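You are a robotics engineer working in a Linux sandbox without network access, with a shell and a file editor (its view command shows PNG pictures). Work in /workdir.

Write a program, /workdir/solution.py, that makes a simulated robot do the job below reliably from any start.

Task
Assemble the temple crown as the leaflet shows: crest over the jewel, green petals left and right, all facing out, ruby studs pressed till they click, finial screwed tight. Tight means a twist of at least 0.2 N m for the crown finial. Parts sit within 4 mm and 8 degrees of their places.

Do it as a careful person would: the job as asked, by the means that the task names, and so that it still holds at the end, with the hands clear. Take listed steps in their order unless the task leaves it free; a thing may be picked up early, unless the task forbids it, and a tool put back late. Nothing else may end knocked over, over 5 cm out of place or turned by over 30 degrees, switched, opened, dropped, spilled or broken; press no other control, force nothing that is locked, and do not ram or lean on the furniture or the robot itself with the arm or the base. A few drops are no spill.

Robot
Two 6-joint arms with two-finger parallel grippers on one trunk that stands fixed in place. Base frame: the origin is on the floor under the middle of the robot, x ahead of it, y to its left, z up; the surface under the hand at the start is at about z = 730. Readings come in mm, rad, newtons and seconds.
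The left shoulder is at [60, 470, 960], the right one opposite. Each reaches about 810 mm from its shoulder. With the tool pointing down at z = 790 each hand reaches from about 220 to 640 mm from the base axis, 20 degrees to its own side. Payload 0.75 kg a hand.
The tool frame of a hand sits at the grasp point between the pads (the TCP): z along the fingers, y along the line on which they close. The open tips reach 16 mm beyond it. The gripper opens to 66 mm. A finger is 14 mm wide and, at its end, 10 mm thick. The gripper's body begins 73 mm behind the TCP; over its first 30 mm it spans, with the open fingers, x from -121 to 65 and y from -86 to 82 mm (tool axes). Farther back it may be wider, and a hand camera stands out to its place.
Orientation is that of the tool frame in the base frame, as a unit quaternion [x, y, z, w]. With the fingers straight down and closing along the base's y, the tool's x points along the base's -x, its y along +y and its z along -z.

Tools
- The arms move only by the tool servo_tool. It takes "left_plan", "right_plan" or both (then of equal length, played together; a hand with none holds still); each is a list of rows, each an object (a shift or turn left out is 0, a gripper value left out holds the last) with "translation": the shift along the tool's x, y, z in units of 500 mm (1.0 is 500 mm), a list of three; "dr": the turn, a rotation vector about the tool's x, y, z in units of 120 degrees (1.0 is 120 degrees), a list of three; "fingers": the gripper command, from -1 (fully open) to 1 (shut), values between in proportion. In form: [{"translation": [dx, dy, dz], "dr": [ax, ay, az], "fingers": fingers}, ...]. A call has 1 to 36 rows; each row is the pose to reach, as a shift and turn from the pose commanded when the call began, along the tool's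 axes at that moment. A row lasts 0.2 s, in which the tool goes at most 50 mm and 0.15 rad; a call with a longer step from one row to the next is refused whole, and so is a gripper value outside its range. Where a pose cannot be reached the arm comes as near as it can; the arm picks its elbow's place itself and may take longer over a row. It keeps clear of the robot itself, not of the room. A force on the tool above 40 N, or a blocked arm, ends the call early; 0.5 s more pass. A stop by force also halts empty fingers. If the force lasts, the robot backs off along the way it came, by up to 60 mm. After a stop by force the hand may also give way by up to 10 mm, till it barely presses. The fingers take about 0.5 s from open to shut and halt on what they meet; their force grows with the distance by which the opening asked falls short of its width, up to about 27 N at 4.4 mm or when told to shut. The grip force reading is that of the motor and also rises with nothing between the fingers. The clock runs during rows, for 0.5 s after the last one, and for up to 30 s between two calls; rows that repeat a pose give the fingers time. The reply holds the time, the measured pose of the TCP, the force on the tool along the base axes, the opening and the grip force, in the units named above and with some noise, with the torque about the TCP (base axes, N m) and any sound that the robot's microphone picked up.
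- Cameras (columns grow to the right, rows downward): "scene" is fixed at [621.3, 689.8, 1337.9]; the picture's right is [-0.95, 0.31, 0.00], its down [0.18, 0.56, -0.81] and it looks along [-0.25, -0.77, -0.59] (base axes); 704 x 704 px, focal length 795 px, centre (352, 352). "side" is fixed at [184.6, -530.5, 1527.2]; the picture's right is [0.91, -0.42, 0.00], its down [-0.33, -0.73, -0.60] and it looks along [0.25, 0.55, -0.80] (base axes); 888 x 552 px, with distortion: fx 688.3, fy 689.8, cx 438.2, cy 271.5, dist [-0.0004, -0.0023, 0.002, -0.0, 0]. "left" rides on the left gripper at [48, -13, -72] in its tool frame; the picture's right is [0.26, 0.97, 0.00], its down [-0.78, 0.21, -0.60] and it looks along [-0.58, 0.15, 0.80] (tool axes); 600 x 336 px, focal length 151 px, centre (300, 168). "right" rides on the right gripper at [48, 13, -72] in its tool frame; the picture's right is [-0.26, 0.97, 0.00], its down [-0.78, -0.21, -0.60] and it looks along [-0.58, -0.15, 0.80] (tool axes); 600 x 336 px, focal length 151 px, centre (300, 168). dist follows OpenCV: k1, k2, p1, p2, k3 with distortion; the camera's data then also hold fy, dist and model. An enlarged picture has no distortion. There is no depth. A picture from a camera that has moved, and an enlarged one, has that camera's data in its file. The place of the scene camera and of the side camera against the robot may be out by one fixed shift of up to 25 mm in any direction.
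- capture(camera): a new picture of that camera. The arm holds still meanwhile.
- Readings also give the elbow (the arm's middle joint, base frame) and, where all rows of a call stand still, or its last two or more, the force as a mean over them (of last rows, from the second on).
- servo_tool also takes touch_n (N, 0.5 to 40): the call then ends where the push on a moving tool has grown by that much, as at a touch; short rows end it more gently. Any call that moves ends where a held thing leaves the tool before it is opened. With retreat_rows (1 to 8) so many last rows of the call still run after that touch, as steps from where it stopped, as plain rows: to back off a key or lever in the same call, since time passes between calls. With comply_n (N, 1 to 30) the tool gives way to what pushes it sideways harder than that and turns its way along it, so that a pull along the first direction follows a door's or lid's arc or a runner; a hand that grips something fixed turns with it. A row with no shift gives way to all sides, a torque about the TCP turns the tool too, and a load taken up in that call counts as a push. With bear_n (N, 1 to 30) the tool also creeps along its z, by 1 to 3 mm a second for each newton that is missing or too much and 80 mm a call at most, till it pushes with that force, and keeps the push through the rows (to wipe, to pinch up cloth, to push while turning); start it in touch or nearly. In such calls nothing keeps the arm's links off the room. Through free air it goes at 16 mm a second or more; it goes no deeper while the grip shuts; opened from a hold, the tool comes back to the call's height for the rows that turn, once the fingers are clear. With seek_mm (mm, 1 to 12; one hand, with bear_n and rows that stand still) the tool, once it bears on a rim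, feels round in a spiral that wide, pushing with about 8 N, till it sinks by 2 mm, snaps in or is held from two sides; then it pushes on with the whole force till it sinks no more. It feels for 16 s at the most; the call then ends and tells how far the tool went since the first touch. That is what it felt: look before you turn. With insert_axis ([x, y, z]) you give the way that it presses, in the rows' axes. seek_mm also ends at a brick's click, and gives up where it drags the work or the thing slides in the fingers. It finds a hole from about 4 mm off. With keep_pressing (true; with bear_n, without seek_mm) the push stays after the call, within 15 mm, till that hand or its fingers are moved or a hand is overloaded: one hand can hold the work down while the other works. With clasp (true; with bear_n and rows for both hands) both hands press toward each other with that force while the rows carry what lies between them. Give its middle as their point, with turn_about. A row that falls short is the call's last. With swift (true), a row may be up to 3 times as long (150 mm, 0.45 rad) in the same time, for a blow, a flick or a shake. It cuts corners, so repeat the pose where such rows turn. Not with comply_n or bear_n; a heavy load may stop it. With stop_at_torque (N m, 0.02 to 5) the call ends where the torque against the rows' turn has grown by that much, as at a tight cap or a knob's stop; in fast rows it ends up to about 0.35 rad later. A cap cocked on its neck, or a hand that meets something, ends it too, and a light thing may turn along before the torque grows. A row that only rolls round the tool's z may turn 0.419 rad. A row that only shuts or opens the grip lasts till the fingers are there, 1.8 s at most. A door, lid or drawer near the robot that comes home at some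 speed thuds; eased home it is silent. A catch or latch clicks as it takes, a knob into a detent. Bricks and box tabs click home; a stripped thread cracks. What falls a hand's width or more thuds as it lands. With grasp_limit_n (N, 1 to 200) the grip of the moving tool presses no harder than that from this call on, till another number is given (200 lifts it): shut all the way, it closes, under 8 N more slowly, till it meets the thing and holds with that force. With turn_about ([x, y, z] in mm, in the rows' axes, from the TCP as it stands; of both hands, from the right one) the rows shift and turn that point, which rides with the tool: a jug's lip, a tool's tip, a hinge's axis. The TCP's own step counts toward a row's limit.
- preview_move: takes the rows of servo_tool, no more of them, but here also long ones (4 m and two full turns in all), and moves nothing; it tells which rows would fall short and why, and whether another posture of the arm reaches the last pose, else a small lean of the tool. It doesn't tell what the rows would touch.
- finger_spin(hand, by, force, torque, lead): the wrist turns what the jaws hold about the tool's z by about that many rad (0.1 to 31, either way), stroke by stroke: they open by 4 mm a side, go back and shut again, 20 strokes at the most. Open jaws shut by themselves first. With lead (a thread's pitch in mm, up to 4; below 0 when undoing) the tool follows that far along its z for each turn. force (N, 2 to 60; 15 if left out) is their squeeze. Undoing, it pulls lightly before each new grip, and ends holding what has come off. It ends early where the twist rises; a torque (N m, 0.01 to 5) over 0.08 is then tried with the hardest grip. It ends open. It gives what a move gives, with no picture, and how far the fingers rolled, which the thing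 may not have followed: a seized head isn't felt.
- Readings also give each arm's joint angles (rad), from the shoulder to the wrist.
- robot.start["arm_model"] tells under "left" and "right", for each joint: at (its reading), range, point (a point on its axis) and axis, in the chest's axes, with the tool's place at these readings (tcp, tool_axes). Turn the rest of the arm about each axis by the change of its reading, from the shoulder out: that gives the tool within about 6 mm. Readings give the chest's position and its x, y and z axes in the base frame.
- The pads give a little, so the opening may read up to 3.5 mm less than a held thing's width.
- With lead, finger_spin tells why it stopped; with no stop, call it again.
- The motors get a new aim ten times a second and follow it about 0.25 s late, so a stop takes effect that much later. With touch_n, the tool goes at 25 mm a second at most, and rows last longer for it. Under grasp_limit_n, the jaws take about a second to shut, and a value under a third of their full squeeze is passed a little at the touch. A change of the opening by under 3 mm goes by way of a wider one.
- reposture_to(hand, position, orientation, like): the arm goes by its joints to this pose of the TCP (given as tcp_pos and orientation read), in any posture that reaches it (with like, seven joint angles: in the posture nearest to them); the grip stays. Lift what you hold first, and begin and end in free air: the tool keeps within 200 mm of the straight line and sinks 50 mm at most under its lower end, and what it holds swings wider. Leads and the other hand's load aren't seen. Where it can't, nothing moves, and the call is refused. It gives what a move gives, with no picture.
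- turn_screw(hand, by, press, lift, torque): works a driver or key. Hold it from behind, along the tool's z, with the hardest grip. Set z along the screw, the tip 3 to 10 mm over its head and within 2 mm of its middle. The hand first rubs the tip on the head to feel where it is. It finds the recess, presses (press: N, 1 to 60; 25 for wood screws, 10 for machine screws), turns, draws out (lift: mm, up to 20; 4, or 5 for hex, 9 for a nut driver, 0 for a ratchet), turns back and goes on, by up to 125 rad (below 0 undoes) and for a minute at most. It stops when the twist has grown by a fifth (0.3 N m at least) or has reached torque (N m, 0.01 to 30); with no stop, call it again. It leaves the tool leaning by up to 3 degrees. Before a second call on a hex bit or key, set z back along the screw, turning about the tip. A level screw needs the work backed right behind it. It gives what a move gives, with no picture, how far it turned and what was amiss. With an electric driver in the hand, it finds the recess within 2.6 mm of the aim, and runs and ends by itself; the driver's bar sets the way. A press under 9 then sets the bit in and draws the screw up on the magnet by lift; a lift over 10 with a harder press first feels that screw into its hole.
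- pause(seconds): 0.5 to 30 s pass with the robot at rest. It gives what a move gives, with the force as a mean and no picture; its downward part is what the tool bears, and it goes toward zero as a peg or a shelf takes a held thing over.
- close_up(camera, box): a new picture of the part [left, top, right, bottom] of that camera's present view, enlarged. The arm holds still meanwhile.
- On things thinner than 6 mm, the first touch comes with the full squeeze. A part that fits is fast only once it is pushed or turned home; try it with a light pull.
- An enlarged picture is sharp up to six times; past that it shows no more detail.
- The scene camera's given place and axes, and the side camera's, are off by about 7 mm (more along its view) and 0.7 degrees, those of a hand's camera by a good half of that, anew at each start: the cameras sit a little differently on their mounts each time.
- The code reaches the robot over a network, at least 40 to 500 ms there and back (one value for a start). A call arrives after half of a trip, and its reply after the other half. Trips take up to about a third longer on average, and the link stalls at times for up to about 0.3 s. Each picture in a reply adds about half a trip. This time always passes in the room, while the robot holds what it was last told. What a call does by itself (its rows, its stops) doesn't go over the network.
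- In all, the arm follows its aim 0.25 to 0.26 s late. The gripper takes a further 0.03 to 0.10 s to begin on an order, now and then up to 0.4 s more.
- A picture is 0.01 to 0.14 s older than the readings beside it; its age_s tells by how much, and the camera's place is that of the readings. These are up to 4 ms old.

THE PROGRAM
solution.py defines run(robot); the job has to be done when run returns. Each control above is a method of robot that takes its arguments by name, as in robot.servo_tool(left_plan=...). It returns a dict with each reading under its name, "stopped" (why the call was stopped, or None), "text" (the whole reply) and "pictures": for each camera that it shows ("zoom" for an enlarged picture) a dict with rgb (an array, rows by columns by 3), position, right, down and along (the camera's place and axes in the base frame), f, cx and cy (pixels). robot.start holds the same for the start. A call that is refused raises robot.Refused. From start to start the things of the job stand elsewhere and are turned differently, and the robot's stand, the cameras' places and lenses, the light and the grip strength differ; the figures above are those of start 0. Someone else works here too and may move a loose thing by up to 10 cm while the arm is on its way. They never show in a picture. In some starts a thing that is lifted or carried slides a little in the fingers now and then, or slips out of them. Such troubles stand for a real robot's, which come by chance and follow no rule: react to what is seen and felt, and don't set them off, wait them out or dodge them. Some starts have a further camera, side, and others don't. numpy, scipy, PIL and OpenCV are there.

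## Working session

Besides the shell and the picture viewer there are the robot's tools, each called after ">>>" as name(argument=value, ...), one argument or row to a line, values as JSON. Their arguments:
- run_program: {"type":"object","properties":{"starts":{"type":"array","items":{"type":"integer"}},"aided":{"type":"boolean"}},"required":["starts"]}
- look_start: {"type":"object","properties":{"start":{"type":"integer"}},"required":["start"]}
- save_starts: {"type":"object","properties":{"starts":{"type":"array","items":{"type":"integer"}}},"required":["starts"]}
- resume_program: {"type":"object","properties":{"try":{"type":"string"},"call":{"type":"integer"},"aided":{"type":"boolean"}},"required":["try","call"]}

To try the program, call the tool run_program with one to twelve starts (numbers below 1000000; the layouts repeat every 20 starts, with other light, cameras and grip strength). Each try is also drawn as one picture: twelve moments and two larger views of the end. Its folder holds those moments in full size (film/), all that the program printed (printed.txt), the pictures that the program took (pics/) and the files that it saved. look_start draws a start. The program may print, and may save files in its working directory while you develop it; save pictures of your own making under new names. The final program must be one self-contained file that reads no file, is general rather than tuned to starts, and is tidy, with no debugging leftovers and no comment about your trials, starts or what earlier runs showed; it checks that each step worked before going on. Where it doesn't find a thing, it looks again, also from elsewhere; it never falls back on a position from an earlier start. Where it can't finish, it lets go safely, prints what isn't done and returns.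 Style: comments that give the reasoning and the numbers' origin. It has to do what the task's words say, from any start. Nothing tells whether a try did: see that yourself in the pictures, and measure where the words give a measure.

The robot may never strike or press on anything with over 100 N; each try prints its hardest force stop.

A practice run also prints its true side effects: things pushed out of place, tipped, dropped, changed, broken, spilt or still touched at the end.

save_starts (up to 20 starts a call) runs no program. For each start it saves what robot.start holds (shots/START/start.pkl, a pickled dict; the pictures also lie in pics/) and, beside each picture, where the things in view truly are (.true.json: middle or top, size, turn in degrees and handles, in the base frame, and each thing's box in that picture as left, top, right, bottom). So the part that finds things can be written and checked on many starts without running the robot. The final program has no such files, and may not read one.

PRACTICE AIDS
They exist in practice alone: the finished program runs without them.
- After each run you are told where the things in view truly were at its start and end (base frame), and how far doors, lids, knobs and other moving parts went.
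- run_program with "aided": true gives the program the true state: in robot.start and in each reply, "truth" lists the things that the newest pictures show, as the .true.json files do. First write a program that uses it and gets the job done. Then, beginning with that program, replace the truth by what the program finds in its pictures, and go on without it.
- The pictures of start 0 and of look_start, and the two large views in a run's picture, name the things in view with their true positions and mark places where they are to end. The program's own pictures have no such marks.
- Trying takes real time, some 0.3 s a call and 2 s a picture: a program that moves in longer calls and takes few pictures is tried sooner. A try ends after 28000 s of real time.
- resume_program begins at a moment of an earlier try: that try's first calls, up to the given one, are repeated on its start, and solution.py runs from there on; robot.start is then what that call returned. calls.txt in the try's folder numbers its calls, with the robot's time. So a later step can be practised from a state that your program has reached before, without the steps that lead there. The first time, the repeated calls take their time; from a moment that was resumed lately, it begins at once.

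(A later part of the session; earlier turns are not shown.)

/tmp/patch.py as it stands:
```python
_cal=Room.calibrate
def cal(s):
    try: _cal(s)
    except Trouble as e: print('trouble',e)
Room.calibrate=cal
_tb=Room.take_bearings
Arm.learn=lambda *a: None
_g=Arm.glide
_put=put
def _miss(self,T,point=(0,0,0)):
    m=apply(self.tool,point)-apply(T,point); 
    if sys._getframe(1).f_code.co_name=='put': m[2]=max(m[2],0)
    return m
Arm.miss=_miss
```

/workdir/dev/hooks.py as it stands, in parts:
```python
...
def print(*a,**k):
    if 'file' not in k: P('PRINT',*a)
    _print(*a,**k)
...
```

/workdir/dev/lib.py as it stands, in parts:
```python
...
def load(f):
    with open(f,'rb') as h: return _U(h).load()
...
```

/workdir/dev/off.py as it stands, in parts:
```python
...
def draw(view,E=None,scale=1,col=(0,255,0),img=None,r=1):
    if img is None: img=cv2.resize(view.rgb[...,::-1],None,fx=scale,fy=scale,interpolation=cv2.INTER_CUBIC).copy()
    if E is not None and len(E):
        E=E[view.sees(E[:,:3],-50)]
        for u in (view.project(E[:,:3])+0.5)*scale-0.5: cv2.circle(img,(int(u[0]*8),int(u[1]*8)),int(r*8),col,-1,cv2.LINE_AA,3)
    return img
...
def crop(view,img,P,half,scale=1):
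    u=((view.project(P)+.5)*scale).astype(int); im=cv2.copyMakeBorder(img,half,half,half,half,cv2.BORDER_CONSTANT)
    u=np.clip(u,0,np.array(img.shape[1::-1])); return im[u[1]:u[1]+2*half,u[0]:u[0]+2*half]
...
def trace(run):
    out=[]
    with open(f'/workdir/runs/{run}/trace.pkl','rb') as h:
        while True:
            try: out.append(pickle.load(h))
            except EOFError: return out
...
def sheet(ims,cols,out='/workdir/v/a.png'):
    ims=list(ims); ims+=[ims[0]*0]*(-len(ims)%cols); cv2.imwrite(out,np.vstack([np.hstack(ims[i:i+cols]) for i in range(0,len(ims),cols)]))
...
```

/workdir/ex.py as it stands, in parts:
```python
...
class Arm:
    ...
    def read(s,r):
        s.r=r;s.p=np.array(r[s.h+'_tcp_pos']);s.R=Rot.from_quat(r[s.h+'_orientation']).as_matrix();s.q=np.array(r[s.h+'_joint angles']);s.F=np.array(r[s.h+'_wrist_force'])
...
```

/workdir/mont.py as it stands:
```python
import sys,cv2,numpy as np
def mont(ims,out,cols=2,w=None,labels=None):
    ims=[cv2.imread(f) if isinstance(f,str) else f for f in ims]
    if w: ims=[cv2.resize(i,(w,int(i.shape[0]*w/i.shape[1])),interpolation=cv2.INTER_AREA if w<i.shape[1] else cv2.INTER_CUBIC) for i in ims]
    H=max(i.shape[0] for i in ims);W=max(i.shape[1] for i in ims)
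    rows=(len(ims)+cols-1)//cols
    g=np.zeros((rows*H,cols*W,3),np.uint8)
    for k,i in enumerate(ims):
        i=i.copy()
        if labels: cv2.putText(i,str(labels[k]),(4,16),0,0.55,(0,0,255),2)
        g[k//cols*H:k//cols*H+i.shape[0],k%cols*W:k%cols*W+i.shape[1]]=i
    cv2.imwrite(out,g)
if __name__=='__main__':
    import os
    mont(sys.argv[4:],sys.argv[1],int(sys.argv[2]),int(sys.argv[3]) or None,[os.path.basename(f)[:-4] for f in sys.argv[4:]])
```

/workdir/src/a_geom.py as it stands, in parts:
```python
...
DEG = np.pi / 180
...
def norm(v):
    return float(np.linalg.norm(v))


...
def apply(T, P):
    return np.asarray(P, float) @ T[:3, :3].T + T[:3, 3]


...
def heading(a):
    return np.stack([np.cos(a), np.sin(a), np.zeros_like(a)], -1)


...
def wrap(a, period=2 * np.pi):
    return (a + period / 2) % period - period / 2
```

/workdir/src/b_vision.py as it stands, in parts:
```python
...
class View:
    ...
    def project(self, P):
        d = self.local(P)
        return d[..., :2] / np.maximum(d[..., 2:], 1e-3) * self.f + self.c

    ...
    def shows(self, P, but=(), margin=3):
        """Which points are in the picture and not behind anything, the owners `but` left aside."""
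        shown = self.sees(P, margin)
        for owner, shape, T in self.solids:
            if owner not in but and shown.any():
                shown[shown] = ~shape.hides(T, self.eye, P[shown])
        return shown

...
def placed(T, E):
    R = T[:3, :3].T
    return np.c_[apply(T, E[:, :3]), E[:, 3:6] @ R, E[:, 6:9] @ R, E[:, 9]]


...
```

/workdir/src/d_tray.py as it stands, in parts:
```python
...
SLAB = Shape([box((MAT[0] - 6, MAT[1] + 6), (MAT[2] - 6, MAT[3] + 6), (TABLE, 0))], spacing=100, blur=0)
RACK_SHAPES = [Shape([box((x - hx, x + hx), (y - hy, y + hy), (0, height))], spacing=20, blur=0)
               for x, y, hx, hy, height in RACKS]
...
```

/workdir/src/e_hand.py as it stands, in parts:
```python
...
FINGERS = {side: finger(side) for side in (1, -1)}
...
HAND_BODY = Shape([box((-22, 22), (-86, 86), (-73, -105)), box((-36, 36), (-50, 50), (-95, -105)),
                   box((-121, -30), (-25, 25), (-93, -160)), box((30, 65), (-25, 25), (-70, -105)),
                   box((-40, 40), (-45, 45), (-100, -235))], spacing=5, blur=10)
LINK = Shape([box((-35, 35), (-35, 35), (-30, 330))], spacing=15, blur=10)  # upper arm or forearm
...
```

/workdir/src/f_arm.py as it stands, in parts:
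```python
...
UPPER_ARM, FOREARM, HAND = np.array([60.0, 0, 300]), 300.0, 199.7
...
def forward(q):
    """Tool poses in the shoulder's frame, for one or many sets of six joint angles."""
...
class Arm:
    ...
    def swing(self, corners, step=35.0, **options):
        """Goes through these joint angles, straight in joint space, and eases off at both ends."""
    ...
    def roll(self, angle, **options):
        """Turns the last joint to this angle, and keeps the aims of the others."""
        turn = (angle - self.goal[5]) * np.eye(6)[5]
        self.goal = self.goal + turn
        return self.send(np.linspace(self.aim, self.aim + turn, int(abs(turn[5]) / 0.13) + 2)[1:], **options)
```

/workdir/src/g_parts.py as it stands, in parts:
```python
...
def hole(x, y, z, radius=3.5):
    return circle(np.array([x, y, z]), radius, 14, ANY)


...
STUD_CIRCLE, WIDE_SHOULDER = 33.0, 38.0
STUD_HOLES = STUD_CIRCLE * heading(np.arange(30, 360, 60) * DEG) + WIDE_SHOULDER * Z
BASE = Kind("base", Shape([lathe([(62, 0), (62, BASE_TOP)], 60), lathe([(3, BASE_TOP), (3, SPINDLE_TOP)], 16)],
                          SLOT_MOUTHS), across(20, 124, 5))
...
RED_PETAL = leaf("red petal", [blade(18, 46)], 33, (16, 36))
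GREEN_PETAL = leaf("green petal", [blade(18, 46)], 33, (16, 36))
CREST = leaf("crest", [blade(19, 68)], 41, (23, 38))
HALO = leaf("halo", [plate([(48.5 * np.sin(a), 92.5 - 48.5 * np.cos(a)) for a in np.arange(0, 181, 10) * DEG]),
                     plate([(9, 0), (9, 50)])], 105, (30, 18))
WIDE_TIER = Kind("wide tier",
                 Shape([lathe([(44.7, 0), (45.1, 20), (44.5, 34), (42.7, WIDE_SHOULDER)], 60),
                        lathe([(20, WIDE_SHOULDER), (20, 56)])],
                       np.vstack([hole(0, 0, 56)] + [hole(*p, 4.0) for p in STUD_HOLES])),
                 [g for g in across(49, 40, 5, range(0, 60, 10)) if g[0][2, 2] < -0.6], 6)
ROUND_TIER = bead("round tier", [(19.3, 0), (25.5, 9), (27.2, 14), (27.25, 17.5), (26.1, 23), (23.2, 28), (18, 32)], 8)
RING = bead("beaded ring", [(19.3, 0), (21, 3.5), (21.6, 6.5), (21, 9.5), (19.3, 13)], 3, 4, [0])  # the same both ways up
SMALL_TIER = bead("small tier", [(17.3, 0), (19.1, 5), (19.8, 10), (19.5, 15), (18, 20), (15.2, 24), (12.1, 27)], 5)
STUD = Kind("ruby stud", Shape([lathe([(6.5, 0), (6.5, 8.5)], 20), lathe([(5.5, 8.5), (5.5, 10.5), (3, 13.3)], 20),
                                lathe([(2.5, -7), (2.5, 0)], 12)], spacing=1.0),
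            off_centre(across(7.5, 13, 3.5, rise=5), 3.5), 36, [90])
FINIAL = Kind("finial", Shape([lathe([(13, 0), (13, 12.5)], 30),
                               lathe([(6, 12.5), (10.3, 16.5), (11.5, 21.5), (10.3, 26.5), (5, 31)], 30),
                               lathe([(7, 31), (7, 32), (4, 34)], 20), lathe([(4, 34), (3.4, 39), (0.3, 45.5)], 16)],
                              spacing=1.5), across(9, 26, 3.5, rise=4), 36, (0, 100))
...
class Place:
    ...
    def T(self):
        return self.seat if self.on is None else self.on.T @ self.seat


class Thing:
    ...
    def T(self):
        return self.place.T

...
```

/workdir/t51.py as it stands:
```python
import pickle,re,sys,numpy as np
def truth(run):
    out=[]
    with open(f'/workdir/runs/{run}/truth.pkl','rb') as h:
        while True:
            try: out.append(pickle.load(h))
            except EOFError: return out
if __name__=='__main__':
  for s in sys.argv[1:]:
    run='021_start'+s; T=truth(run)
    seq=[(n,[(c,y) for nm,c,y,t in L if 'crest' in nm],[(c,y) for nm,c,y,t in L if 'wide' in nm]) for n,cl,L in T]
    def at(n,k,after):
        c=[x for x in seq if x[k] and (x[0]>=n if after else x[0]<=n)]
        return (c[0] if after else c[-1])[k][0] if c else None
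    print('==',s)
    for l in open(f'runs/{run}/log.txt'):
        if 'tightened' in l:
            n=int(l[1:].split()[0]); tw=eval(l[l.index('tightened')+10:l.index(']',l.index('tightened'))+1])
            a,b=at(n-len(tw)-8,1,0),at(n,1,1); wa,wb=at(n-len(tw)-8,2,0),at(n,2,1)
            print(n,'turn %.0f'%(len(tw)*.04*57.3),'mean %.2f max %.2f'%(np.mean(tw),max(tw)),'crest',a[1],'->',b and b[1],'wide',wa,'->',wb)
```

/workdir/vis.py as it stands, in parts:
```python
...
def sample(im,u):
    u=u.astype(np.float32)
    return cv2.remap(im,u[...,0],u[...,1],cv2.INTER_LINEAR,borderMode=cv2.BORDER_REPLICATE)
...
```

```bash
cd /workdir; cat src/b_vision.py
```

```text
# ---------------------------------------------------------------------------------------------
# Pictures and the fitting of outlines to them
# ---------------------------------------------------------------------------------------------

class View:
    """A picture with the pose T of its camera (x right, y down, z along the view)."""

    def __init__(self, picture, T=None):
        self.rgb = np.asarray(picture["rgb"])
        self.solids = []  # (owner, shape, pose) of all that may stand in the way of sight
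        u, _, vt = np.linalg.svd(np.array([picture[k] for k in ("right", "down", "along")]).T)
        self.told = pose(picture["position"], u @ vt)
        self.T = self.told if T is None else T
        self.f = picture["f"]
        self.c = np.array([picture["cx"], picture["cy"]]) - 0.5  # pixel centres are whole numbers
        self.size = np.array(self.rgb.shape[1::-1])

    @property
    def eye(self):
        return self.T[:3, 3]

    def at(self, T):
        other = copy.copy(self)
        other.T = T
        return other

    def local(self, P):
        return (np.asarray(P, float) - self.eye) @ self.T[:3, :3]

    def project(self, P):
        d = self.local(P)
        return d[..., :2] / np.maximum(d[..., 2:], 1e-3) * self.f + self.c

    def ray(self, u):
        u = (np.asarray(u, float) - self.c) / self.f
        return np.concatenate([u, np.ones_like(u[..., :1])], -1) @ self.T[:3, :3].T

    def on_level(self, u, z):
        d = self.ray(u)
        return self.eye + d * (z - self.eye[2]) / np.minimum(d[..., 2:], -1e-6)

    def sees(self, P, margin=3):
        u = self.project(P)
        return (self.local(P)[..., 2] > 10) & np.all((u > margin) & (u < self.size - 1 - margin), -1)

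    def shows(self, P, but=(), margin=3):
        """Which points are in the picture and not behind anything, the owners `but` left aside."""
        shown = self.sees(P, margin)
        for owner, shape, T in self.solids:
            if owner not in but and shown.any():
                shown[shown] = ~shape.hides(T, self.eye, P[shown])
        return shown

    def tints(self, P):
        """The log colours at a grid of points."""
        return np.stack(log_colours(sample(self.rgb, self.project(P))), -1)


def sample(image, u):
    u = u.astype(np.float32)
    return cv2.remap(image, u[..., 0], u[..., 1], cv2.INTER_LINEAR, borderMode=cv2.BORDER_REPLICATE)


def log_colours(rgb):
    """log(red / green) and log(blue / green), which shade leaves alone; +8 calms the dark noise."""
    r, g, b = np.moveaxis(np.log(np.asarray(rgb, np.float32) + 8), -1, 0)
    return r - g, b - g


def ramp(v, low, high):
    return np.clip((v - low) / (high - low), 0, 1)


def purple(rgb):
    """1 on the mat (log colours about 0.4 and 0.7), 0 on wood, gold and white."""
    r, b = log_colours(rgb)
    return ramp(np.minimum(b, 2 * r + 0.1), 0.15, 0.4)


# An outline is an array with a row for each point: place (3), direction of the edge (3), outward
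# direction (3), and the kind of edge.
ON_MAT, ANY = 0, 1


def rows(P, along, out, kind):
    P = np.asarray(P, float)
    return np.c_[P, np.broadcast_to(along, P.shape), np.broadcast_to(out, P.shape), np.full(len(P), kind)]


def line(a, b, n, out, kind):
    a, b = np.asarray(a, float), np.asarray(b, float)
    return rows(a + (b - a) * (np.arange(n)[:, None] + 0.5) / n, unit(b - a), out, kind)


def circle(centre, radius, n, kind):
    a = np.arange(n) * 2 * np.pi / n
    out = np.c_[np.cos(a), np.sin(a), 0 * a]
    return rows(centre + radius * out, np.cross(Z, out), out, kind)


def placed(T, E):
    R = T[:3, :3].T
    return np.c_[apply(T, E[:, :3]), E[:, 3:6] @ R, E[:, 6:9] @ R, E[:, 9]]


def edge_normals(view, E):
    u = view.project(E[:, :3])
    t = unit(view.project(E[:, :3] + 0.05 * E[:, 3:6]) - u)
    n = np.c_[t[:, 1], -t[:, 0]]
    outward = ((view.project(E[:, :3] + 0.05 * E[:, 6:9]) - u) * n).sum(1)
    return u, n * np.where(outward < 0, -1, 1)[:, None]


def find_edges(view, E, reach):
    """Searches across each outline point for its edge: pixel, normal, and whether one was found."""
    u, n = edge_normals(view, E)
    s = np.arange(-reach - 3, reach + 3.01, 0.5)
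    image = view.rgb.astype(np.float32)
    across = u[:, None] + s[:, None] * n[:, None]
    along = np.c_[-n[:, 1], n[:, 0]][:, None]
    profile = sum(sample(image, across + k * along) for k in (-1, 0, 1)) / 3
    fall = np.zeros_like(profile)
    fall[:, 1:-1] = profile[:, :-2] - profile[:, 2:]
    mat = purple(profile)
    meets_mat = np.zeros_like(mat)
    meets_mat[:, 4:-4] = mat[:, 8:] * (1 - mat[:, :-8]) * (profile[:, :-8, 0] > profile[:, 8:, 0])
    on_mat = E[:, 9:] == ON_MAT
    strength = np.where(on_mat, fall[..., 1], np.sqrt((fall ** 2).mean(-1)))
    peak = np.zeros_like(strength)
    middle = strength[:, 6:-6]
    peak[:, 6:-6] = np.maximum(middle, 0) * (middle >= strength[:, 5:-7]) * (middle > strength[:, 7:-5])
    peak *= ~on_mat | (meets_mat > 0.4)
    i = (np.sqrt(peak) * np.exp(-0.5 * (s / reach) ** 2)).argmax(1).clip(1, len(s) - 2)
    k = np.arange(len(u))
    a, b, c = (strength[k, i + j] for j in (-1, 0, 1))
    offset = s[i] + 0.5 * np.clip(0.5 * (a - c) / np.minimum(a - 2 * b + c, -1e-6), -0.5, 0.5)
    return u + n * offset[:, None], n, peak[k, i] > 6  # the grain gives steps of up to 6 levels


class Fit:
    """Pose T of a thing, its information (outer axes), and how many outline points agree."""

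    def __init__(self, T, information, hits, sought):
        self.T, self.information, self.hits, self.sought = T, information, hits, sought
        self.share = hits / max(sought, 1)


def fit_outline(views, outline, T, reaches, prior, owners=()):
    """Moves the pose T until outline(eye in the thing's frame) lies on the pictures' edges.

    reaches: how far each round searches, in pixels.  prior: information that holds T where it is.
    owners: the things that the outline belongs to."""
    start, information, hits, sought = T, prior, 0, 0
    for reach in reaches:
        found, sought = [], 0
        for view in views:
            model = outline(apply(inv(T), view.eye))
            E = placed(T, model)
            seen = view.shows(E[:, :3], owners)
            if seen.any():
                u, n, ok = find_edges(view, E[seen], reach)
                found.append((view, model[seen][ok, :3], u[ok], n[ok]))
                sought += seen.sum()
        if sum(len(f[1]) for f in found) < 6:
            return Fit(T, prior, 0, sought)
        for scale in (reach / 2, reach / 3, reach / 4, reach / 4):
            J, r = [], []
            for view, points, u, n in found:
                P = apply(T, points)
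                d = view.local(P)
                slope = np.c_[n, -(n * d[:, :2]).sum(1) / d[:, 2]] * view.f / d[:, 2:] @ view.T[:3, :3].T
                J.append(np.c_[slope, np.cross(P - T[:3, 3], slope)])
                r.append(((u - view.project(P)) * n).sum(1))
            J, r = np.vstack(J), np.concatenate(r)
            weight = 1 / (1 + (r / max(scale, 0.4)) ** 2) / max(scale, 1) ** 2
            information = J.T @ (J * weight[:, None]) + prior
            step = np.linalg.solve(information, J.T @ (r * weight) - prior @ gap(start, T))
            T = pose(T[:3, 3] + step[:3], rot(step[3:]) @ T[:3, :3])
        hits = int((np.abs(r) < max(1.0, reach / 3)).sum())
    return Fit(T, information, hits, sought)


class Edges:
    """The edges in some views of the region about a point, for trying many poses that lie `step` mm apart."""

    def __init__(self, views, at, step, owners=()):
        self.views, self.step, self.owners, self.fields = views, step, owners, []
        for view in views:
            distance = norm(at - view.eye)
            scale = min(1.0, 2 * distance / (step * view.f))  # a step comes to two pixels
            image = cv2.resize(view.rgb, None, fx=scale, fy=scale, interpolation=cv2.INTER_AREA).astype(np.float32)
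            gx, gy = (cv2.Sobel(image, -1, i, 1 - i) / 8 for i in (1, 0))
            # Doubling an edge's angle makes it the same whichever side is the lighter one.
            field = np.dstack([(gx * gx - gy * gy).mean(-1), 2 * (gx * gy).mean(-1)])
            field /= (gx * gx + gy * gy).mean(-1, keepdims=True) + 9
            pixels = (np.dstack(np.mgrid[:len(image), :image.shape[1]][::-1]) + 0.5) / scale - 0.5
            shown = view.shows(view.eye + distance * unit(view.ray(pixels)).reshape(-1, 3), owners, 1 / scale)
            field = np.dstack([cv2.GaussianBlur(field, (0, 0), 0.8), np.ones(image.shape[:2])])
            self.fields.append((scale, (field * shown.reshape(*image.shape[:2], 1)).astype(np.float32)))

    def scores(self, outline, poses):
        """How well the outline runs along edges at each pose: 0 by chance, about 0.5 where it is."""
        total = np.zeros((len(poses), 2))
        for view, (scale, field) in zip(self.views, self.fields):
            eyes = inv(poses)[:, :3] @ np.r_[view.eye, 1]
            # Poses that are seen from nearly the same side share one outline.
            groups = np.unique((unit(eyes) / 0.15).round(), axis=0, return_inverse=True)[1].ravel()
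            for these in (np.flatnonzero(groups == group) for group in range(groups.max() + 1)):
                E = outline(eyes[these].mean(0))
                E = E[::len(E) // 90 + 1]
                R, p = np.swapaxes(poses[these, :3, :3], 1, 2), poses[these, None, :3, 3]
                u = view.project(E[:, :3] @ R + p)
                x, y = np.moveaxis(unit(view.project((E[:, :3] + 0.05 * E[:, 3:6]) @ R + p) - u), -1, 0)
                c, s, shown = np.moveaxis(sample(field, (u + 0.5) * scale - 0.5), -1, 0)
                total[these] += np.c_[((y * y - x * x) * c - 2 * x * y * s).sum(1), shown.sum(1)]
        return total[:, 0] / (total[:, 1] + 20)  # a few points that agree prove little

    def locate(self, outline, poses, prior, tries=2, handicap=0.0):
        """The best fit from the most promising of these poses; prior(T) gives the information for each."""
        scores, fits = self.scores(outline, poses) - handicap, []
        for _ in range(tries):
            T = poses[scores.argmax()]
            fit = fit_outline(self.views, outline, T, (10, 7, 5, 3, 2), prior(T), self.owners)
            fits.append(verdict(self.views, outline, fit.T, self.owners))
            scores[np.linalg.norm(gap(T, poses) * [1, 1, 1, 20, 20, 20], axis=1) < 1.5 * self.step] = -np.inf
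        return max(fits, key=lambda fit: fit.hits / (fit.sought + 20))


def verdict(views, outline, T, owners=()):
    """How well the views bear out the pose T.  The cameras disagree by a mm or two, which is several
    pixels, so each view may shift the outline that far."""
    fits = [fit_outline([view], outline, T, (9, 5, 3, 2), belief(1.5, 1), owners) for view in views]
    return Fit(T, None, sum(fit.hits for fit in fits), sum(fit.sought for fit in fits))


def belief(mm, degrees):
    """Information for a pose that is known to so many mm and degrees (one value or three each)."""
    return np.diag(1 / np.r_[np.ones(3) * mm, np.ones(3) * np.asarray(degrees) * DEG] ** 2)


def belief_for(T, information, frame):
    """Information for the pose T, from one that is given in the axes and about the origin of a frame."""
    back = frame[:3, :3].T
    lever = np.cross(np.eye(3), frame[:3, 3] - T[:3, 3]).T
    M = np.block([[back, back @ lever], [np.zeros((3, 3)), back]])
    return M.T @ information @ M
```

```bash
cd /workdir; cat > t55.py <<'E'
exec(open('/workdir/dev/off.py').read())
# offset aim-q at the end of calls in free air, by direction of the last motion and load
R=[]
for s in (22,23,24,26,27,29,31,32,33,36,37):
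    tr=trace(f'021_start{s}')
    for e0,e in zip(tr,tr[1:]):
        if 'lift' in e['by'] and ('grip' in e0['by']) and e['w']<45 and e['ok'] and e0['side']==e['side']:
            q=e['q0']; F=forward(q); reach=np.hypot(*F[:2,3]); wrist=F[:3,3]-F[:3,2]*HAND
            dq=e['q']-q; lost=e['aims'][-1]-e['a0']-dq
            R.append((s,np.hypot(*wrist[:2]),reach,*(dq*1e3),*(lost*1e3),e0['F'][2]))
R=np.array(R); print(len(R))
for lo,hi in ((200,330),(330,400),(400,450),(450,500),(500,530),(530,620)):
    m=(R[:,1]>=lo)&(R[:,1]<hi)&(R[:,4]<-6); x=R[m]
    e=x[np.abs(x[:,5])>8]
    print(lo,hi,m.sum(),'shoulder lost %.1f sd %.1f'%(x[:,10].mean(),x[:,10].std()),'elbow lost %.1f sd %.1f'%((e[:,11]*np.sign(e[:,5])).mean(),e[:,11].std()),len(e))
for s in np.unique(R[:,0]):
    m=(R[:,0]==s)&(R[:,1]>480)&(R[:,4]<-6); print(s,m.sum(),np.median(R[m,10]).round(1),end='; ')
E
python3 t55.py
```

```text
398
200 330 9 shoulder lost -18.6 sd 3.1 elbow lost 11.8 sd 2.8 5
330 400 33 shoulder lost -20.5 sd 4.8 elbow lost 11.2 sd 7.8 26
400 450 54 shoulder lost -18.2 sd 7.2 elbow lost 8.3 sd 4.7 43
450 500 99 shoulder lost -17.4 sd 5.3 elbow lost 7.3 sd 4.8 85
500 530 38 shoulder lost -22.4 sd 9.1 elbow lost 7.7 sd 7.2 27
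530 620 148 shoulder lost -24.4 sd 8.1 elbow lost 5.9 sd 8.3 106
22.0 20 -24.2; 23.0 20 -26.4; 24.0 24 -23.5; 26.0 21 -20.5; 27.0 18 -25.7; 29.0 18 -23.3; 31.0 16 -29.6; 32.0 22 -22.8; 33.0 16 -25.8; 36.0 20 -17.0; 37.0 20 -21.3; 
```

```bash
cd /workdir; rm -f v/a.png; cat > t56.py <<'E'
exec(open('/workdir/dev/off.py').read())
import glob
ims=[]
for s,k in ((29,0),(29,1),(29,2),(29,3),(24,0),(31,1),(36,0),(38,0),(22,3),(33,2),(37,1),(26,0)):
    fs=sorted(glob.glob(f'/workdir/runs/021_start{s}/p*_widetier.pkl'))
    if len(fs)<=k: continue
    views,things=load(fs[k]); T=things[0][1]; v=views[0]
    m=apply(T,38*Z); kk=400/2/(55*v.f/norm(m-v.eye))
    img=draw(v,np.vstack([placed(T,hole(*p,4.0)) for p in STUD_HOLES]),kk); ims.append(crop(v,img,m,200,kk).copy())
sheet(ims,4)
E
python3 t56.py
```

```text
(no output)
```

View /workdir/v/a.png

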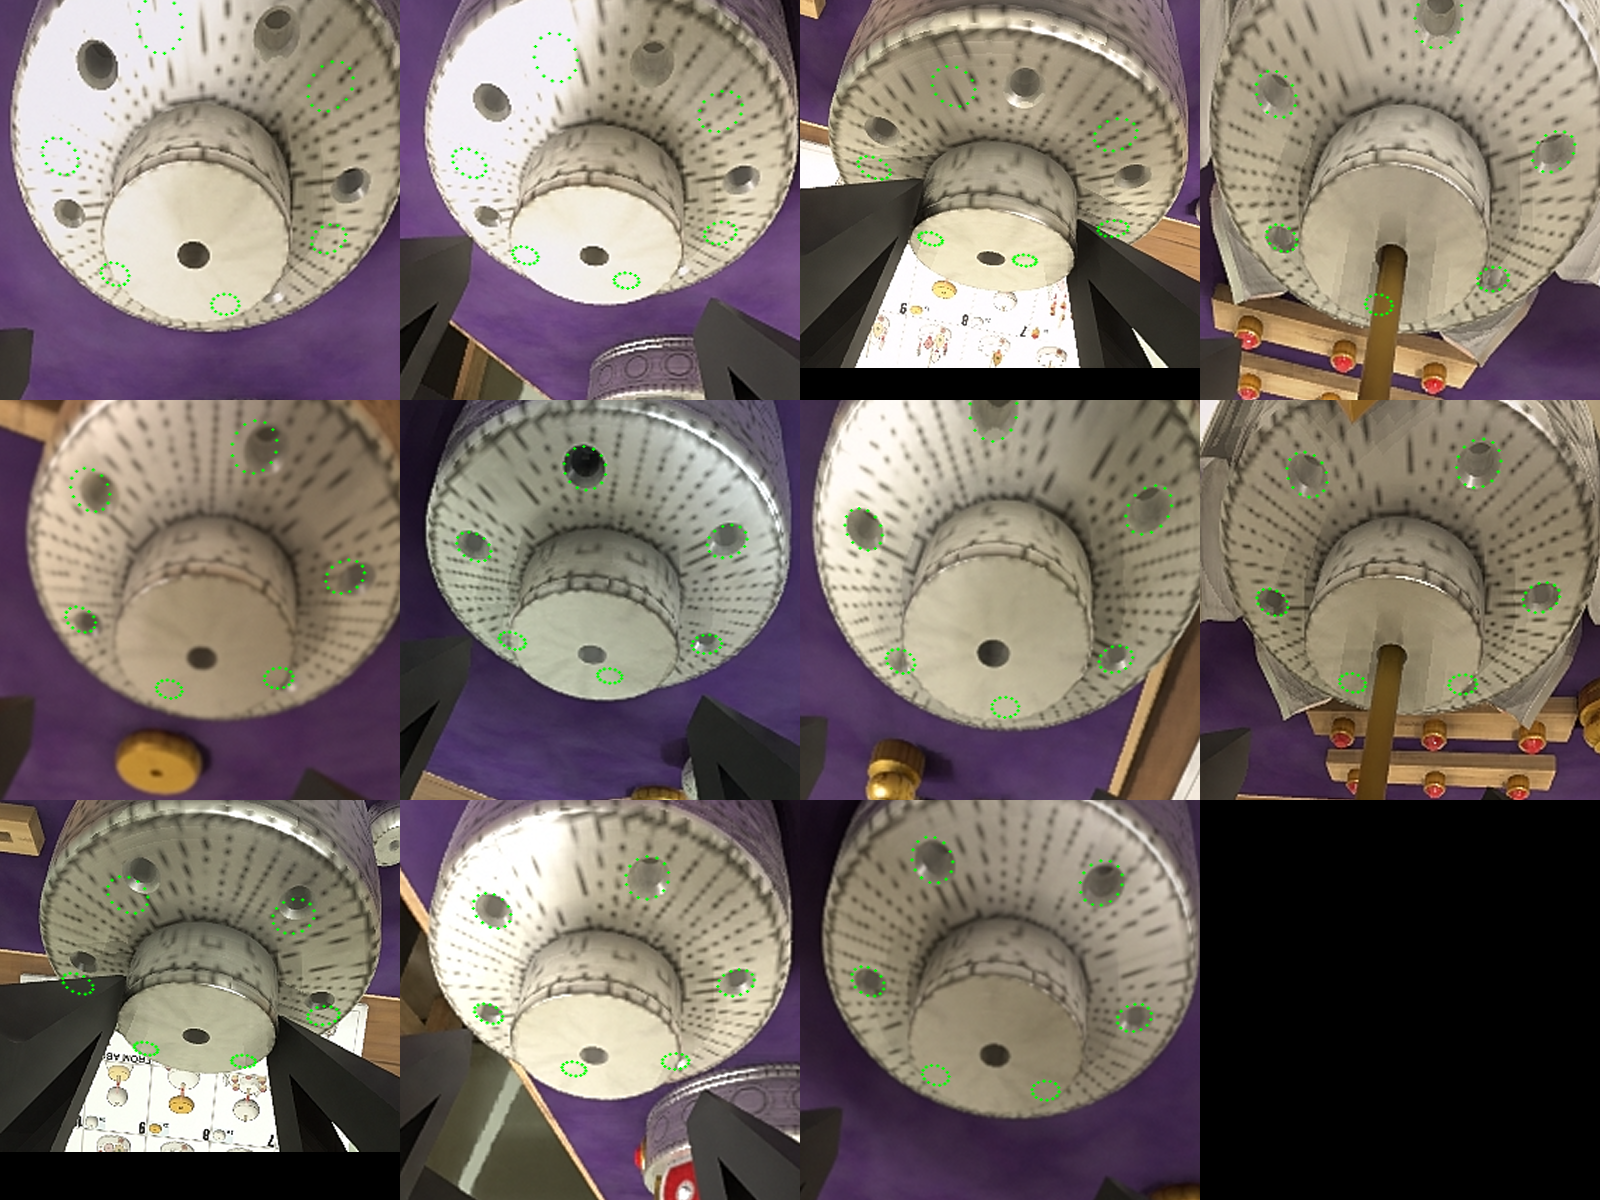

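```bash
cd /workdir; cat src/c_shape.py; sed -n 1,30p src/a_geom.py; grep -n "^def \|^[A-Z]" src/a_geom.py src/d_tray.py | cut -c1-150
```

```text
# ---------------------------------------------------------------------------------------------
# Shapes: unions of convex pieces, which give outlines, hide things and stand in the way
# ---------------------------------------------------------------------------------------------

def box(x, y, z):
    return np.array(list(itertools.product(x, y, z)), float)


def plate(profile, thickness=4.0):
    """Corners of a flat piece across x, from (half width, z) pairs."""
    return np.vstack([box((-thickness / 2, thickness / 2), (-w, w), [z]) for w, z in profile])


def lathe(profile, sides=40):
    """Corners of a piece that is round about z, from (radius, z) pairs."""
    return np.vstack([r * heading(np.arange(sides) * 2 * np.pi / sides) + z * Z for r, z in profile])


def depth_outside(planes, P):
    """How far points are outside a convex piece (a little less off its edges); below 0 inside."""
    return (P @ planes[:, :3].T + planes[:, 3]).max(-1)


def passage(planes, start, way):
    """Where the lines start + t * way enter and leave a convex piece; they miss it unless in this order."""
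    speed = way @ planes[:, :3].T
    speed = np.where(np.abs(speed) < 1e-9, 1e-9, speed)
    t = -(start @ planes[:, :3].T + planes[:, 3]) / speed
    return np.where(speed < 0, t, -np.inf).max(-1), np.where(speed > 0, t, np.inf).min(-1)


def crosses(planes, eye, P):
    """Which sight lines from the eye to the points go through a convex piece."""
    enters, leaves = passage(planes, eye, P - eye)
    return np.maximum(enters, 0) < np.minimum(leaves, 1)


def scatter(triangles, spacing):
    """Points all over these triangles."""
    points = []
    for corners in triangles:
        n = int(np.ptp(corners, axis=0).max() / spacing) + 1
        points.append(np.array([(i, j, n - i - j) for i in range(n + 1) for j in range(n + 1 - i)]) @ corners / n)
    return np.vstack(points)


class Shape:
    """pieces: corner points of each convex piece.  marks: outline rows of holes and slots in faces
    that look along +z, or along -z where they lie at the very bottom.  spacing: of the outline's
    points.  blur: how far beyond its model the real thing may hide something."""

    def __init__(self, pieces, marks=np.zeros((0, 10)), spacing=2.0, blur=0.5):
        self.pieces, self.planes, self.marks, self.blur = pieces, [], marks, blur
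        edges, faces, owners, surface = [], [], [], []
        for index, corners in enumerate(pieces):
            hull = ConvexHull(corners)
            self.planes.append(np.unique(hull.equations.round(4), axis=0))
            for i, k in itertools.product(range(len(hull.simplices)), range(3)):
                j = hull.neighbors[i, k]
                a, b = corners[np.delete(hull.simplices[i], k)]
                n1, n2 = hull.equations[[i, j], :3]
                if i < j and n1 @ n2 < 0.9999:
                    count = int(norm(b - a) / spacing) + 1
                    edges.append(line(a, b, count, unit(n1 + n2), ANY))
                    faces += [(n1, n2)] * count
                    owners += [index] * count
            surface.append(scatter(corners[hull.simplices], 2 * spacing))
        edges, faces, owners = np.vstack(edges), np.array(faces), np.array(owners)
        # An edge that runs along or into another piece isn't one of the whole.
        free = np.all([(owners == i) | (depth_outside(planes, edges[:, :3]) > 0.2)
                       for i, planes in enumerate(self.planes)], 0)
        self.edges, self.faces, self.owners = edges[free], faces[free], owners[free]
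        self.sharp = (self.faces[:, 0] * self.faces[:, 1]).sum(1) < np.cos(35 * DEG)
        points = np.vstack(pieces + surface)
        self.points = points[np.unique((points / (2 * spacing)).round(), axis=0, return_index=True)[1]]
        self.low, self.high = points.min(0), points.max(0)
        self.middle = (self.low + self.high) / 2
        self.radius = np.linalg.norm(points - self.middle, axis=1).max()

    def outline(self, eye):
        """The contour, the sharp edges and the marks that show from there."""
        facing = np.einsum("nij,nj->ni", self.faces, eye - self.edges[:, :3]) > 0
        shown = (facing[:, 0] != facing[:, 1]) | (facing[:, 0] & self.sharp)
        up = np.where(self.marks[:, 2] > self.low[2], 1, -1)
        marks = self.marks[up * unit(eye - self.marks[:, :3])[:, 2] > 0.15]
        E, owners = np.vstack([self.edges[shown], marks]), np.r_[self.owners[shown], [-1] * len(marks)]
        for i, planes in enumerate(self.planes if len(self.planes) > 1 else ()):
            seen = (owners == i) | ~crosses(planes + [0, 0, 0, 0.1], eye, E[:, :3])
            E, owners = E[seen], owners[seen]
        return E

    def hides(self, T, eye, P):
        """Which points the shape at the pose T hides from the eye."""
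        back = inv(T)
        eye, P = apply(back, eye), apply(back, P)
        way, middle = unit(P - eye), self.middle - eye
        near = np.flatnonzero(middle @ middle - (way @ middle) ** 2 < (self.radius + self.blur) ** 2)
        hidden = np.zeros(len(P), bool)
        for planes in self.planes if len(near) else ():
            # Stopping 3 mm short leaves the points in sight that merely lie on the shape.
            hidden[near] |= crosses(planes - [0, 0, 0, self.blur], eye, P[near] - 3 * way[near])
        return hidden

    def distance(self, P):
        """How far the nearest of these points (in the shape's frame) is from it; 40 mm at most."""
        P = P[np.linalg.norm(P - self.middle, axis=1) < self.radius + 40]
        return min(depth_outside(planes, P).min(initial=40.0) for planes in self.planes)
"""Assembles the temple crown in the order of its leaflet.

All work is done in the tray frame: its origin is on the mat under the spindle, x points from the
jewel to the halo slot, z up; lengths are in mm.  The readings of the arms are off by degrees, so
each arm first calibrates itself by looking at the tray, whose measures are known.
"""
import copy
import itertools
import re

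import cv2
import numpy as np
from scipy.optimize import least_squares
from scipy.sparse.csgraph import dijkstra
from scipy.spatial import ConvexHull
from scipy.spatial.transform import Rotation

X, Y, Z = np.eye(3)
DEG = np.pi / 180


class Trouble(Exception):
    """A step didn't come out as it should."""


# ---------------------------------------------------------------------------------------------
# Poses: 4 x 4 matrices
# ---------------------------------------------------------------------------------------------

def unit(v):
src/a_geom.py:3:All work is done in the tray frame: its origin is on the mat under the spindle, x points from the
src/a_geom.py:18:X, Y, Z = np.eye(3)
src/a_geom.py:19:DEG = np.pi / 180
src/a_geom.py:30:def unit(v):
src/a_geom.py:34:def norm(v):
src/a_geom.py:38:def rot(v):
src/a_geom.py:42:def rotvec(R):
src/a_geom.py:46:def plane_turn(a, i, j):
src/a_geom.py:54:def rx(a):
src/a_geom.py:58:def ry(a):
src/a_geom.py:62:def rz(a):
src/a_geom.py:66:def pose(p=(0, 0, 0), R=np.eye(3)):
src/a_geom.py:72:def small(x):
src/a_geom.py:77:def inv(T):
src/a_geom.py:82:def apply(T, P):
src/a_geom.py:86:def shifted(T, d):
src/a_geom.py:90:def turned(T, w, about):
src/a_geom.py:96:def gap(A, B):
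src/a_geom.py:102:def between(A, B, t):
src/a_geom.py:107:def heading(a):
src/a_geom.py:111:def leaning(yaw, lean):
src/a_geom.py:118:def wrap(a, period=2 * np.pi):
src/d_tray.py:5:TRAY = "tray"  # as the owner of its racks
src/d_tray.py:6:BASE_RADIUS, BASE_TOP, SLOT_RADIUS = 62.0, 36.0, 52.0
src/d_tray.py:7:SPINDLE_RADIUS, SPINDLE_TOP = 3.0, 171.0
src/d_tray.py:8:MAT = (-119.0, 239.0, -363.6, 363.6)  # x from, x to, y from, y to
src/d_tray.py:9:TABLE = -15.0                         # the table's level under the mat
src/d_tray.py:10:MAT_HEIGHT = 730.0 - TABLE            # over the floor
src/d_tray.py:12:RACKS = np.array([[-50, -220, 12, 95, 20], [20, -220, 12, 95, 20], [100, -160, 12, 25, 20],
src/d_tray.py:14:SLAB = Shape([box((MAT[0] - 6, MAT[1] + 6), (MAT[2] - 6, MAT[3] + 6), (TABLE, 0))], spacing=100, blur=0)
src/d_tray.py:15:RACK_SHAPES = [Shape([box((x - hx, x + hx), (y - hy, y + hy), (0, height))], spacing=20, blur=0)
src/d_tray.py:19:def rack_edges():
src/d_tray.py:34:def flat_edges():
src/d_tray.py:45:def slot(degrees):
src/d_tray.py:50:RACK_EDGES, RACK_FACES = rack_edges()
src/d_tray.py:51:MAT_BORDER, SLOT_MOUTHS = flat_edges()
src/d_tray.py:52:BASE_RIM = circle((BASE_TOP - 0.35) * Z, BASE_RADIUS, 90, ON_MAT)
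src/d_tray.py:55:def tray_outline(eye, bare_base=False):
src/d_tray.py:64:def contrast(view, mat, E, cameras):
src/d_tray.py:76:def fit_tray(view, reaches, bare_base=False, prior=belief(30, 10)):
src/d_tray.py:82:def search_tray(view, cameras, bare_base):
src/d_tray.py:99:def find_tray(view):
```

```bash
cd /workdir; cp -r src src_ctx9
cat > t57.py <<'E'
exec(open('/workdir/dev/off.py').read())
from t51 import truth as tru
import glob
def fat(v):
    v.solids=[(o,SHAPES[i],T) for o,i,T in v.solids if i is not None]; return v
SHAPES=[FINGERS[1],FINGERS[-1],HAND_BODY,LINK]+RACK_SHAPES+[k.shape for k in (BASE,RED_PETAL,GREEN_PETAL,CREST,HALO,WIDE_TIER,ROUND_TIER,RING,SMALL_TIER,STUD,FINIAL)]+[SLAB]
def darkest(T,views):
    angles=np.arange(360)*DEG
    P=apply(T,(STUD_CIRCLE+np.arange(-2,2.1,0.5))[:,None,None]*heading(angles)+WIDE_SHOULDER*Z)
    total,count=np.zeros(360),np.zeros(360)
    for view in views:
        shown=view.shows(P[4]+Z)*1.0
        light=np.log(sample(view.rgb,view.project(P)).mean((0,2))+8)
        # hole 13 deg wide
        def mean(offsets): 
            w=sum(np.roll(shown,k) for k in offsets); return sum(np.roll(light*shown,k) for k in offsets)/np.maximum(w,1),w/len(offsets)
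        (a,wa),(b,wb),(c,wc)=mean(range(-4,5)),mean(range(7,15)),mean(range(-14,-6))
        w=(wa*wb*wc>0.8)
        total+=w*(np.minimum(b,c)-a); count+=w
    s=total.reshape(6,60).sum(0)/(count.reshape(6,60).sum(0)+1)
    k=s.argmax(); far=np.abs(wrap((np.arange(60)-k)*DEG,60*DEG))>9*DEG
    return wrap((k-30)*DEG,60*DEG),s[k],s[far].max(),count.reshape(6,60).sum(0)[k]
if __name__=='__main__':
  for s in (22,23,24,26,27,29,31,32,33,36,37):
    run=f'021_start{s}'; TR=tru(run); out=[]
    for f in sorted(glob.glob(f'/workdir/runs/{run}/p*_widetier.pkl')+glob.glob(f'/workdir/runs/{run}/p*_rubystud.pkl')[:3]):
        views,things=load(f); n=int(f.split('/')[-1][1:5]); T=[T for nm,T in things if nm=='wide tier'][0]
        y=[x[2] for m,c,L in TR if m<=n for x in L if 'wide' in x[0]][-1]
        d,a,b,c=darkest(T,[fat(v) for v in views]); yaw=np.arctan2(T[1,0],T[0,0])
        out.append('%s%.0f>%.0f(%.2f/%.2f n%d)'%(f[-12],wrap(yaw-(y+30)*DEG,60*DEG)/DEG,wrap(yaw+d-(y+30)*DEG,60*DEG)/DEG,a,b,c))
    print(s,' '.join(out))
E
python3 t57.py
```

```text
22 w0>0(0.43/0.04 n4) w-0>-0(0.34/-0.01 n4) w0>1(0.20/-0.03 n7) w-0>-0(0.25/0.02 n6) r-0>30(0.00/0.00 n0) r-0>30(0.00/0.00 n0) r-0>6(0.05/-0.06 n2)
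23 w-0>-0(0.39/0.01 n4) w-0>-0(0.37/0.00 n4) w-0>-0(0.32/-0.02 n3) w1>1(0.32/0.01 n4) r-0>30(0.00/0.00 n0) r-0>30(0.00/0.00 n0) r-0>30(0.00/0.00 n0) w-0>-21(0.00/0.00 n0)
24 w-1>-2(0.20/0.01 n4) w-0>-0(0.26/-0.02 n4) w-0>1(0.17/0.04 n3) w-0>-0(0.29/0.00 n4) r-29>1(0.30/0.03 n4) r-0>-0(0.22/0.01 n3) r0>1(0.16/0.00 n5) w0>-21(0.00/0.00 n0)
26 w0>0(0.32/-0.01 n4) w0>0(0.23/0.01 n4) w-0>-0(0.18/-0.02 n7) w0>0(0.22/0.03 n8) r-0>-0(0.17/0.02 n4) r-0>30(0.00/0.00 n0) r0>3(0.12/0.01 n1)
27 w-0>-0(0.50/0.00 n4) w-0>-0(0.34/0.01 n4) w-0>-0(0.22/-0.02 n9) w-0>-0(0.26/0.01 n8) r0>0(0.25/0.01 n2) r-0>30(0.00/0.00 n0) r-0>30(0.00/0.00 n0) w0>-19(0.00/0.00 n0)
29 w-24>0(0.54/0.02 n4) w-29>-0(0.44/-0.01 n4) w23>1(0.29/0.02 n6) w0>0(0.27/0.02 n8) r-0>30(0.00/0.00 n0) r-0>30(0.00/0.00 n0) r-0>-19(0.00/0.00 n0) w-0>-19(0.00/0.00 n0)
31 w0>0(0.46/0.01 n4) w0>0(0.44/0.01 n4) w0>1(0.27/-0.01 n2) w1>1(0.34/0.00 n4) r1>-29(0.00/0.00 n0) r-0>30(0.00/0.00 n0) r-0>-0(0.36/-0.02 n4) w0>-21(0.00/0.00 n0)
32 w-1>-2(0.34/-0.02 n4) w-1>-1(0.32/0.00 n4) w-0>-0(0.16/-0.06 n6) w0>0(0.28/0.02 n8) r-0>30(0.00/0.00 n0) r-0>2(0.17/-0.00 n3) r-0>30(0.00/0.00 n0) w0>-21(0.00/0.00 n0)
33 w-5>-1(0.45/-0.01 n4) w-0>-0(0.40/0.02 n4) w2>13(0.02/0.00 n7) w0>4(0.14/-0.02 n8) w-0>-1(0.25/0.04 n8) r-0>30(0.00/0.00 n0) r-0>30(0.00/0.00 n0) r-0>2(0.14/0.01 n3)
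36 w1>1(0.28/-0.01 n4) w1>1(0.22/0.02 n4) w-0>-0(0.24/-0.01 n4) w-0>-0(0.26/0.00 n4) w-3>11(0.12/-0.01 n7) w-1>-1(0.36/0.01 n11) w-0>-0(0.29/0.02 n8) r0>-30(0.00/0.00 n0) r0>-30(0.00/0.00 n0) r0>1(0.22/0.01 n4) w1>-19(0.00/0.00 n0)
37 w0>0(0.36/0.02 n4) w0>0(0.33/0.00 n4) w-0>1(0.30/0.02 n7) w1>1(0.28/0.01 n8) r0>1(0.18/0.02 n4) r-0>30(0.00/0.00 n0) r0>-30(0.00/0.00 n0)
```

```bash
cd /workdir; grep -E "height |DONE small|== finial" runs/021_start31/log.txt | head -10 | cut -c1-130; sed -n 975,1000p runs/021_start31/calls.txt | tr '\n' ';'; cat build.sh dev/mk.sh
```

```text
[842 1448] DONE small tier truth [([339.0, 22.0, 895.0], 144.0, 0)] model [339.5  22.  895.2] base [-1.7 -1.7] 0.2 cpu 305
[842 1448] == finial [216.2 161.2   0.9] -> [ -2.6  -2.  163.7] L 1.1 lean 0
[885 1544]    height 5.8 q6 -2.490 tip [-0.5  1.4 10.2] w 35.9 F [-2.5, 4.9, -0.7] M [-0.05, -0.01, -0.05]
[907 1595]    height 4.8 q6 -2.500 tip [-0.4  0.   9.8] w 35.5 F [-1.3, 1.5, -1.3] M [-0.05, 0.01, -0.05]
[922 1635]    height 4.2 q6 -2.501 tip [0.7 0.9 9.4] w 35.8 F [-3.4, 3.1, -0.8] M [-0.02, 0.02, -0.03]
[939 1679]    height 3.3 q6 -2.496 tip [ 0.8 -1.2  8.1] w 35.5 F [3.0, -1.8, 0.2] M [0.04, 0.03, -0.02]
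[955 1720]    height 2.3 q6 -2.494 tip [-0.8  1.1  5.9] w 35.6 F [-1.5, 1.6, -1.3] M [0.04, 0.05, -0.07]
[974 1766]    height 1.6 q6 -2.498 tip [0.2 0.1 7.2] w 36.0 F [-0.5, 1.3, -1.3] M [0.03, 0.05, -0.07]
[1008 1824]    height 0.8 q6 -2.497 tip [-0.1 -0.5  7.8] w 35.6 F [-0.3, 0.5, -0.3] M [-0.02, 0.04, -0.06]
[1056 1896]    height 0.4 q6 -2.498 tip [ 2.9 -1.3  0.5] w 35.6 F [0.2, -1.5, -0.1] M [-0.03, -0.01, -0.04]
975 1779.6 s servo_tool;976 1780.6 s servo_tool;977 1781.8 s servo_tool;978 1783.0 s servo_tool;979 1784.3 s servo_tool;980 1785.5 s servo_tool;981 1786.7 s servo_tool;982 1787.9 s servo_tool;983 1789.1 s servo_tool;984 1790.3 s servo_tool;985 1791.5 s servo_tool;986 1792.7 s servo_tool;987 1794.0 s servo_tool;988 1795.2 s servo_tool;989 1796.4 s servo_tool;990 1797.6 s servo_tool;991 1798.8 s servo_tool;992 1800.0 s servo_tool;993 1801.2 s servo_tool;994 1802.4 s servo_tool;995 1803.7 s servo_tool;996 1804.9 s servo_tool;997 1806.1 s servo_tool;998 1807.3 s servo_tool;999 1808.5 s servo_tool;1000 1809.7 s servo_tool;#!/bin/bash
# build.sh [tail file]: concatenates the sources (and a development tail) into solution.py
cd /workdir
python3 - "$@" <<'P'
import sys,glob
parts=[open(f).read().strip('\n') for f in sorted(glob.glob('src/[a-z]_*.py'))+sys.argv[1:]]
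open('solution.py','w').write('\n\n\n'.join(parts)+'\n')
P
python3 -m py_compile solution.py
#!/bin/bash
# mk.sh START... : mock runs, two at a time
cd /workdir
for s in "$@"; do ( python3 dev/mock.py $s "exec(open('/workdir/dev/patch.py').read())" > /tmp/mock$s.out 2>&1 ) & 
  while [ $(jobs -r | wc -l) -ge 2 ]; do sleep 1; done; done; wait
for s in "$@"; do echo "-- $s"; tail -3 /tmp/mock$s.out; grep -E "PRINT|CRASH|Error|Trouble|TROUBLE|line " /tmp/m_start$s/log.txt | cut -c1-200; done
```

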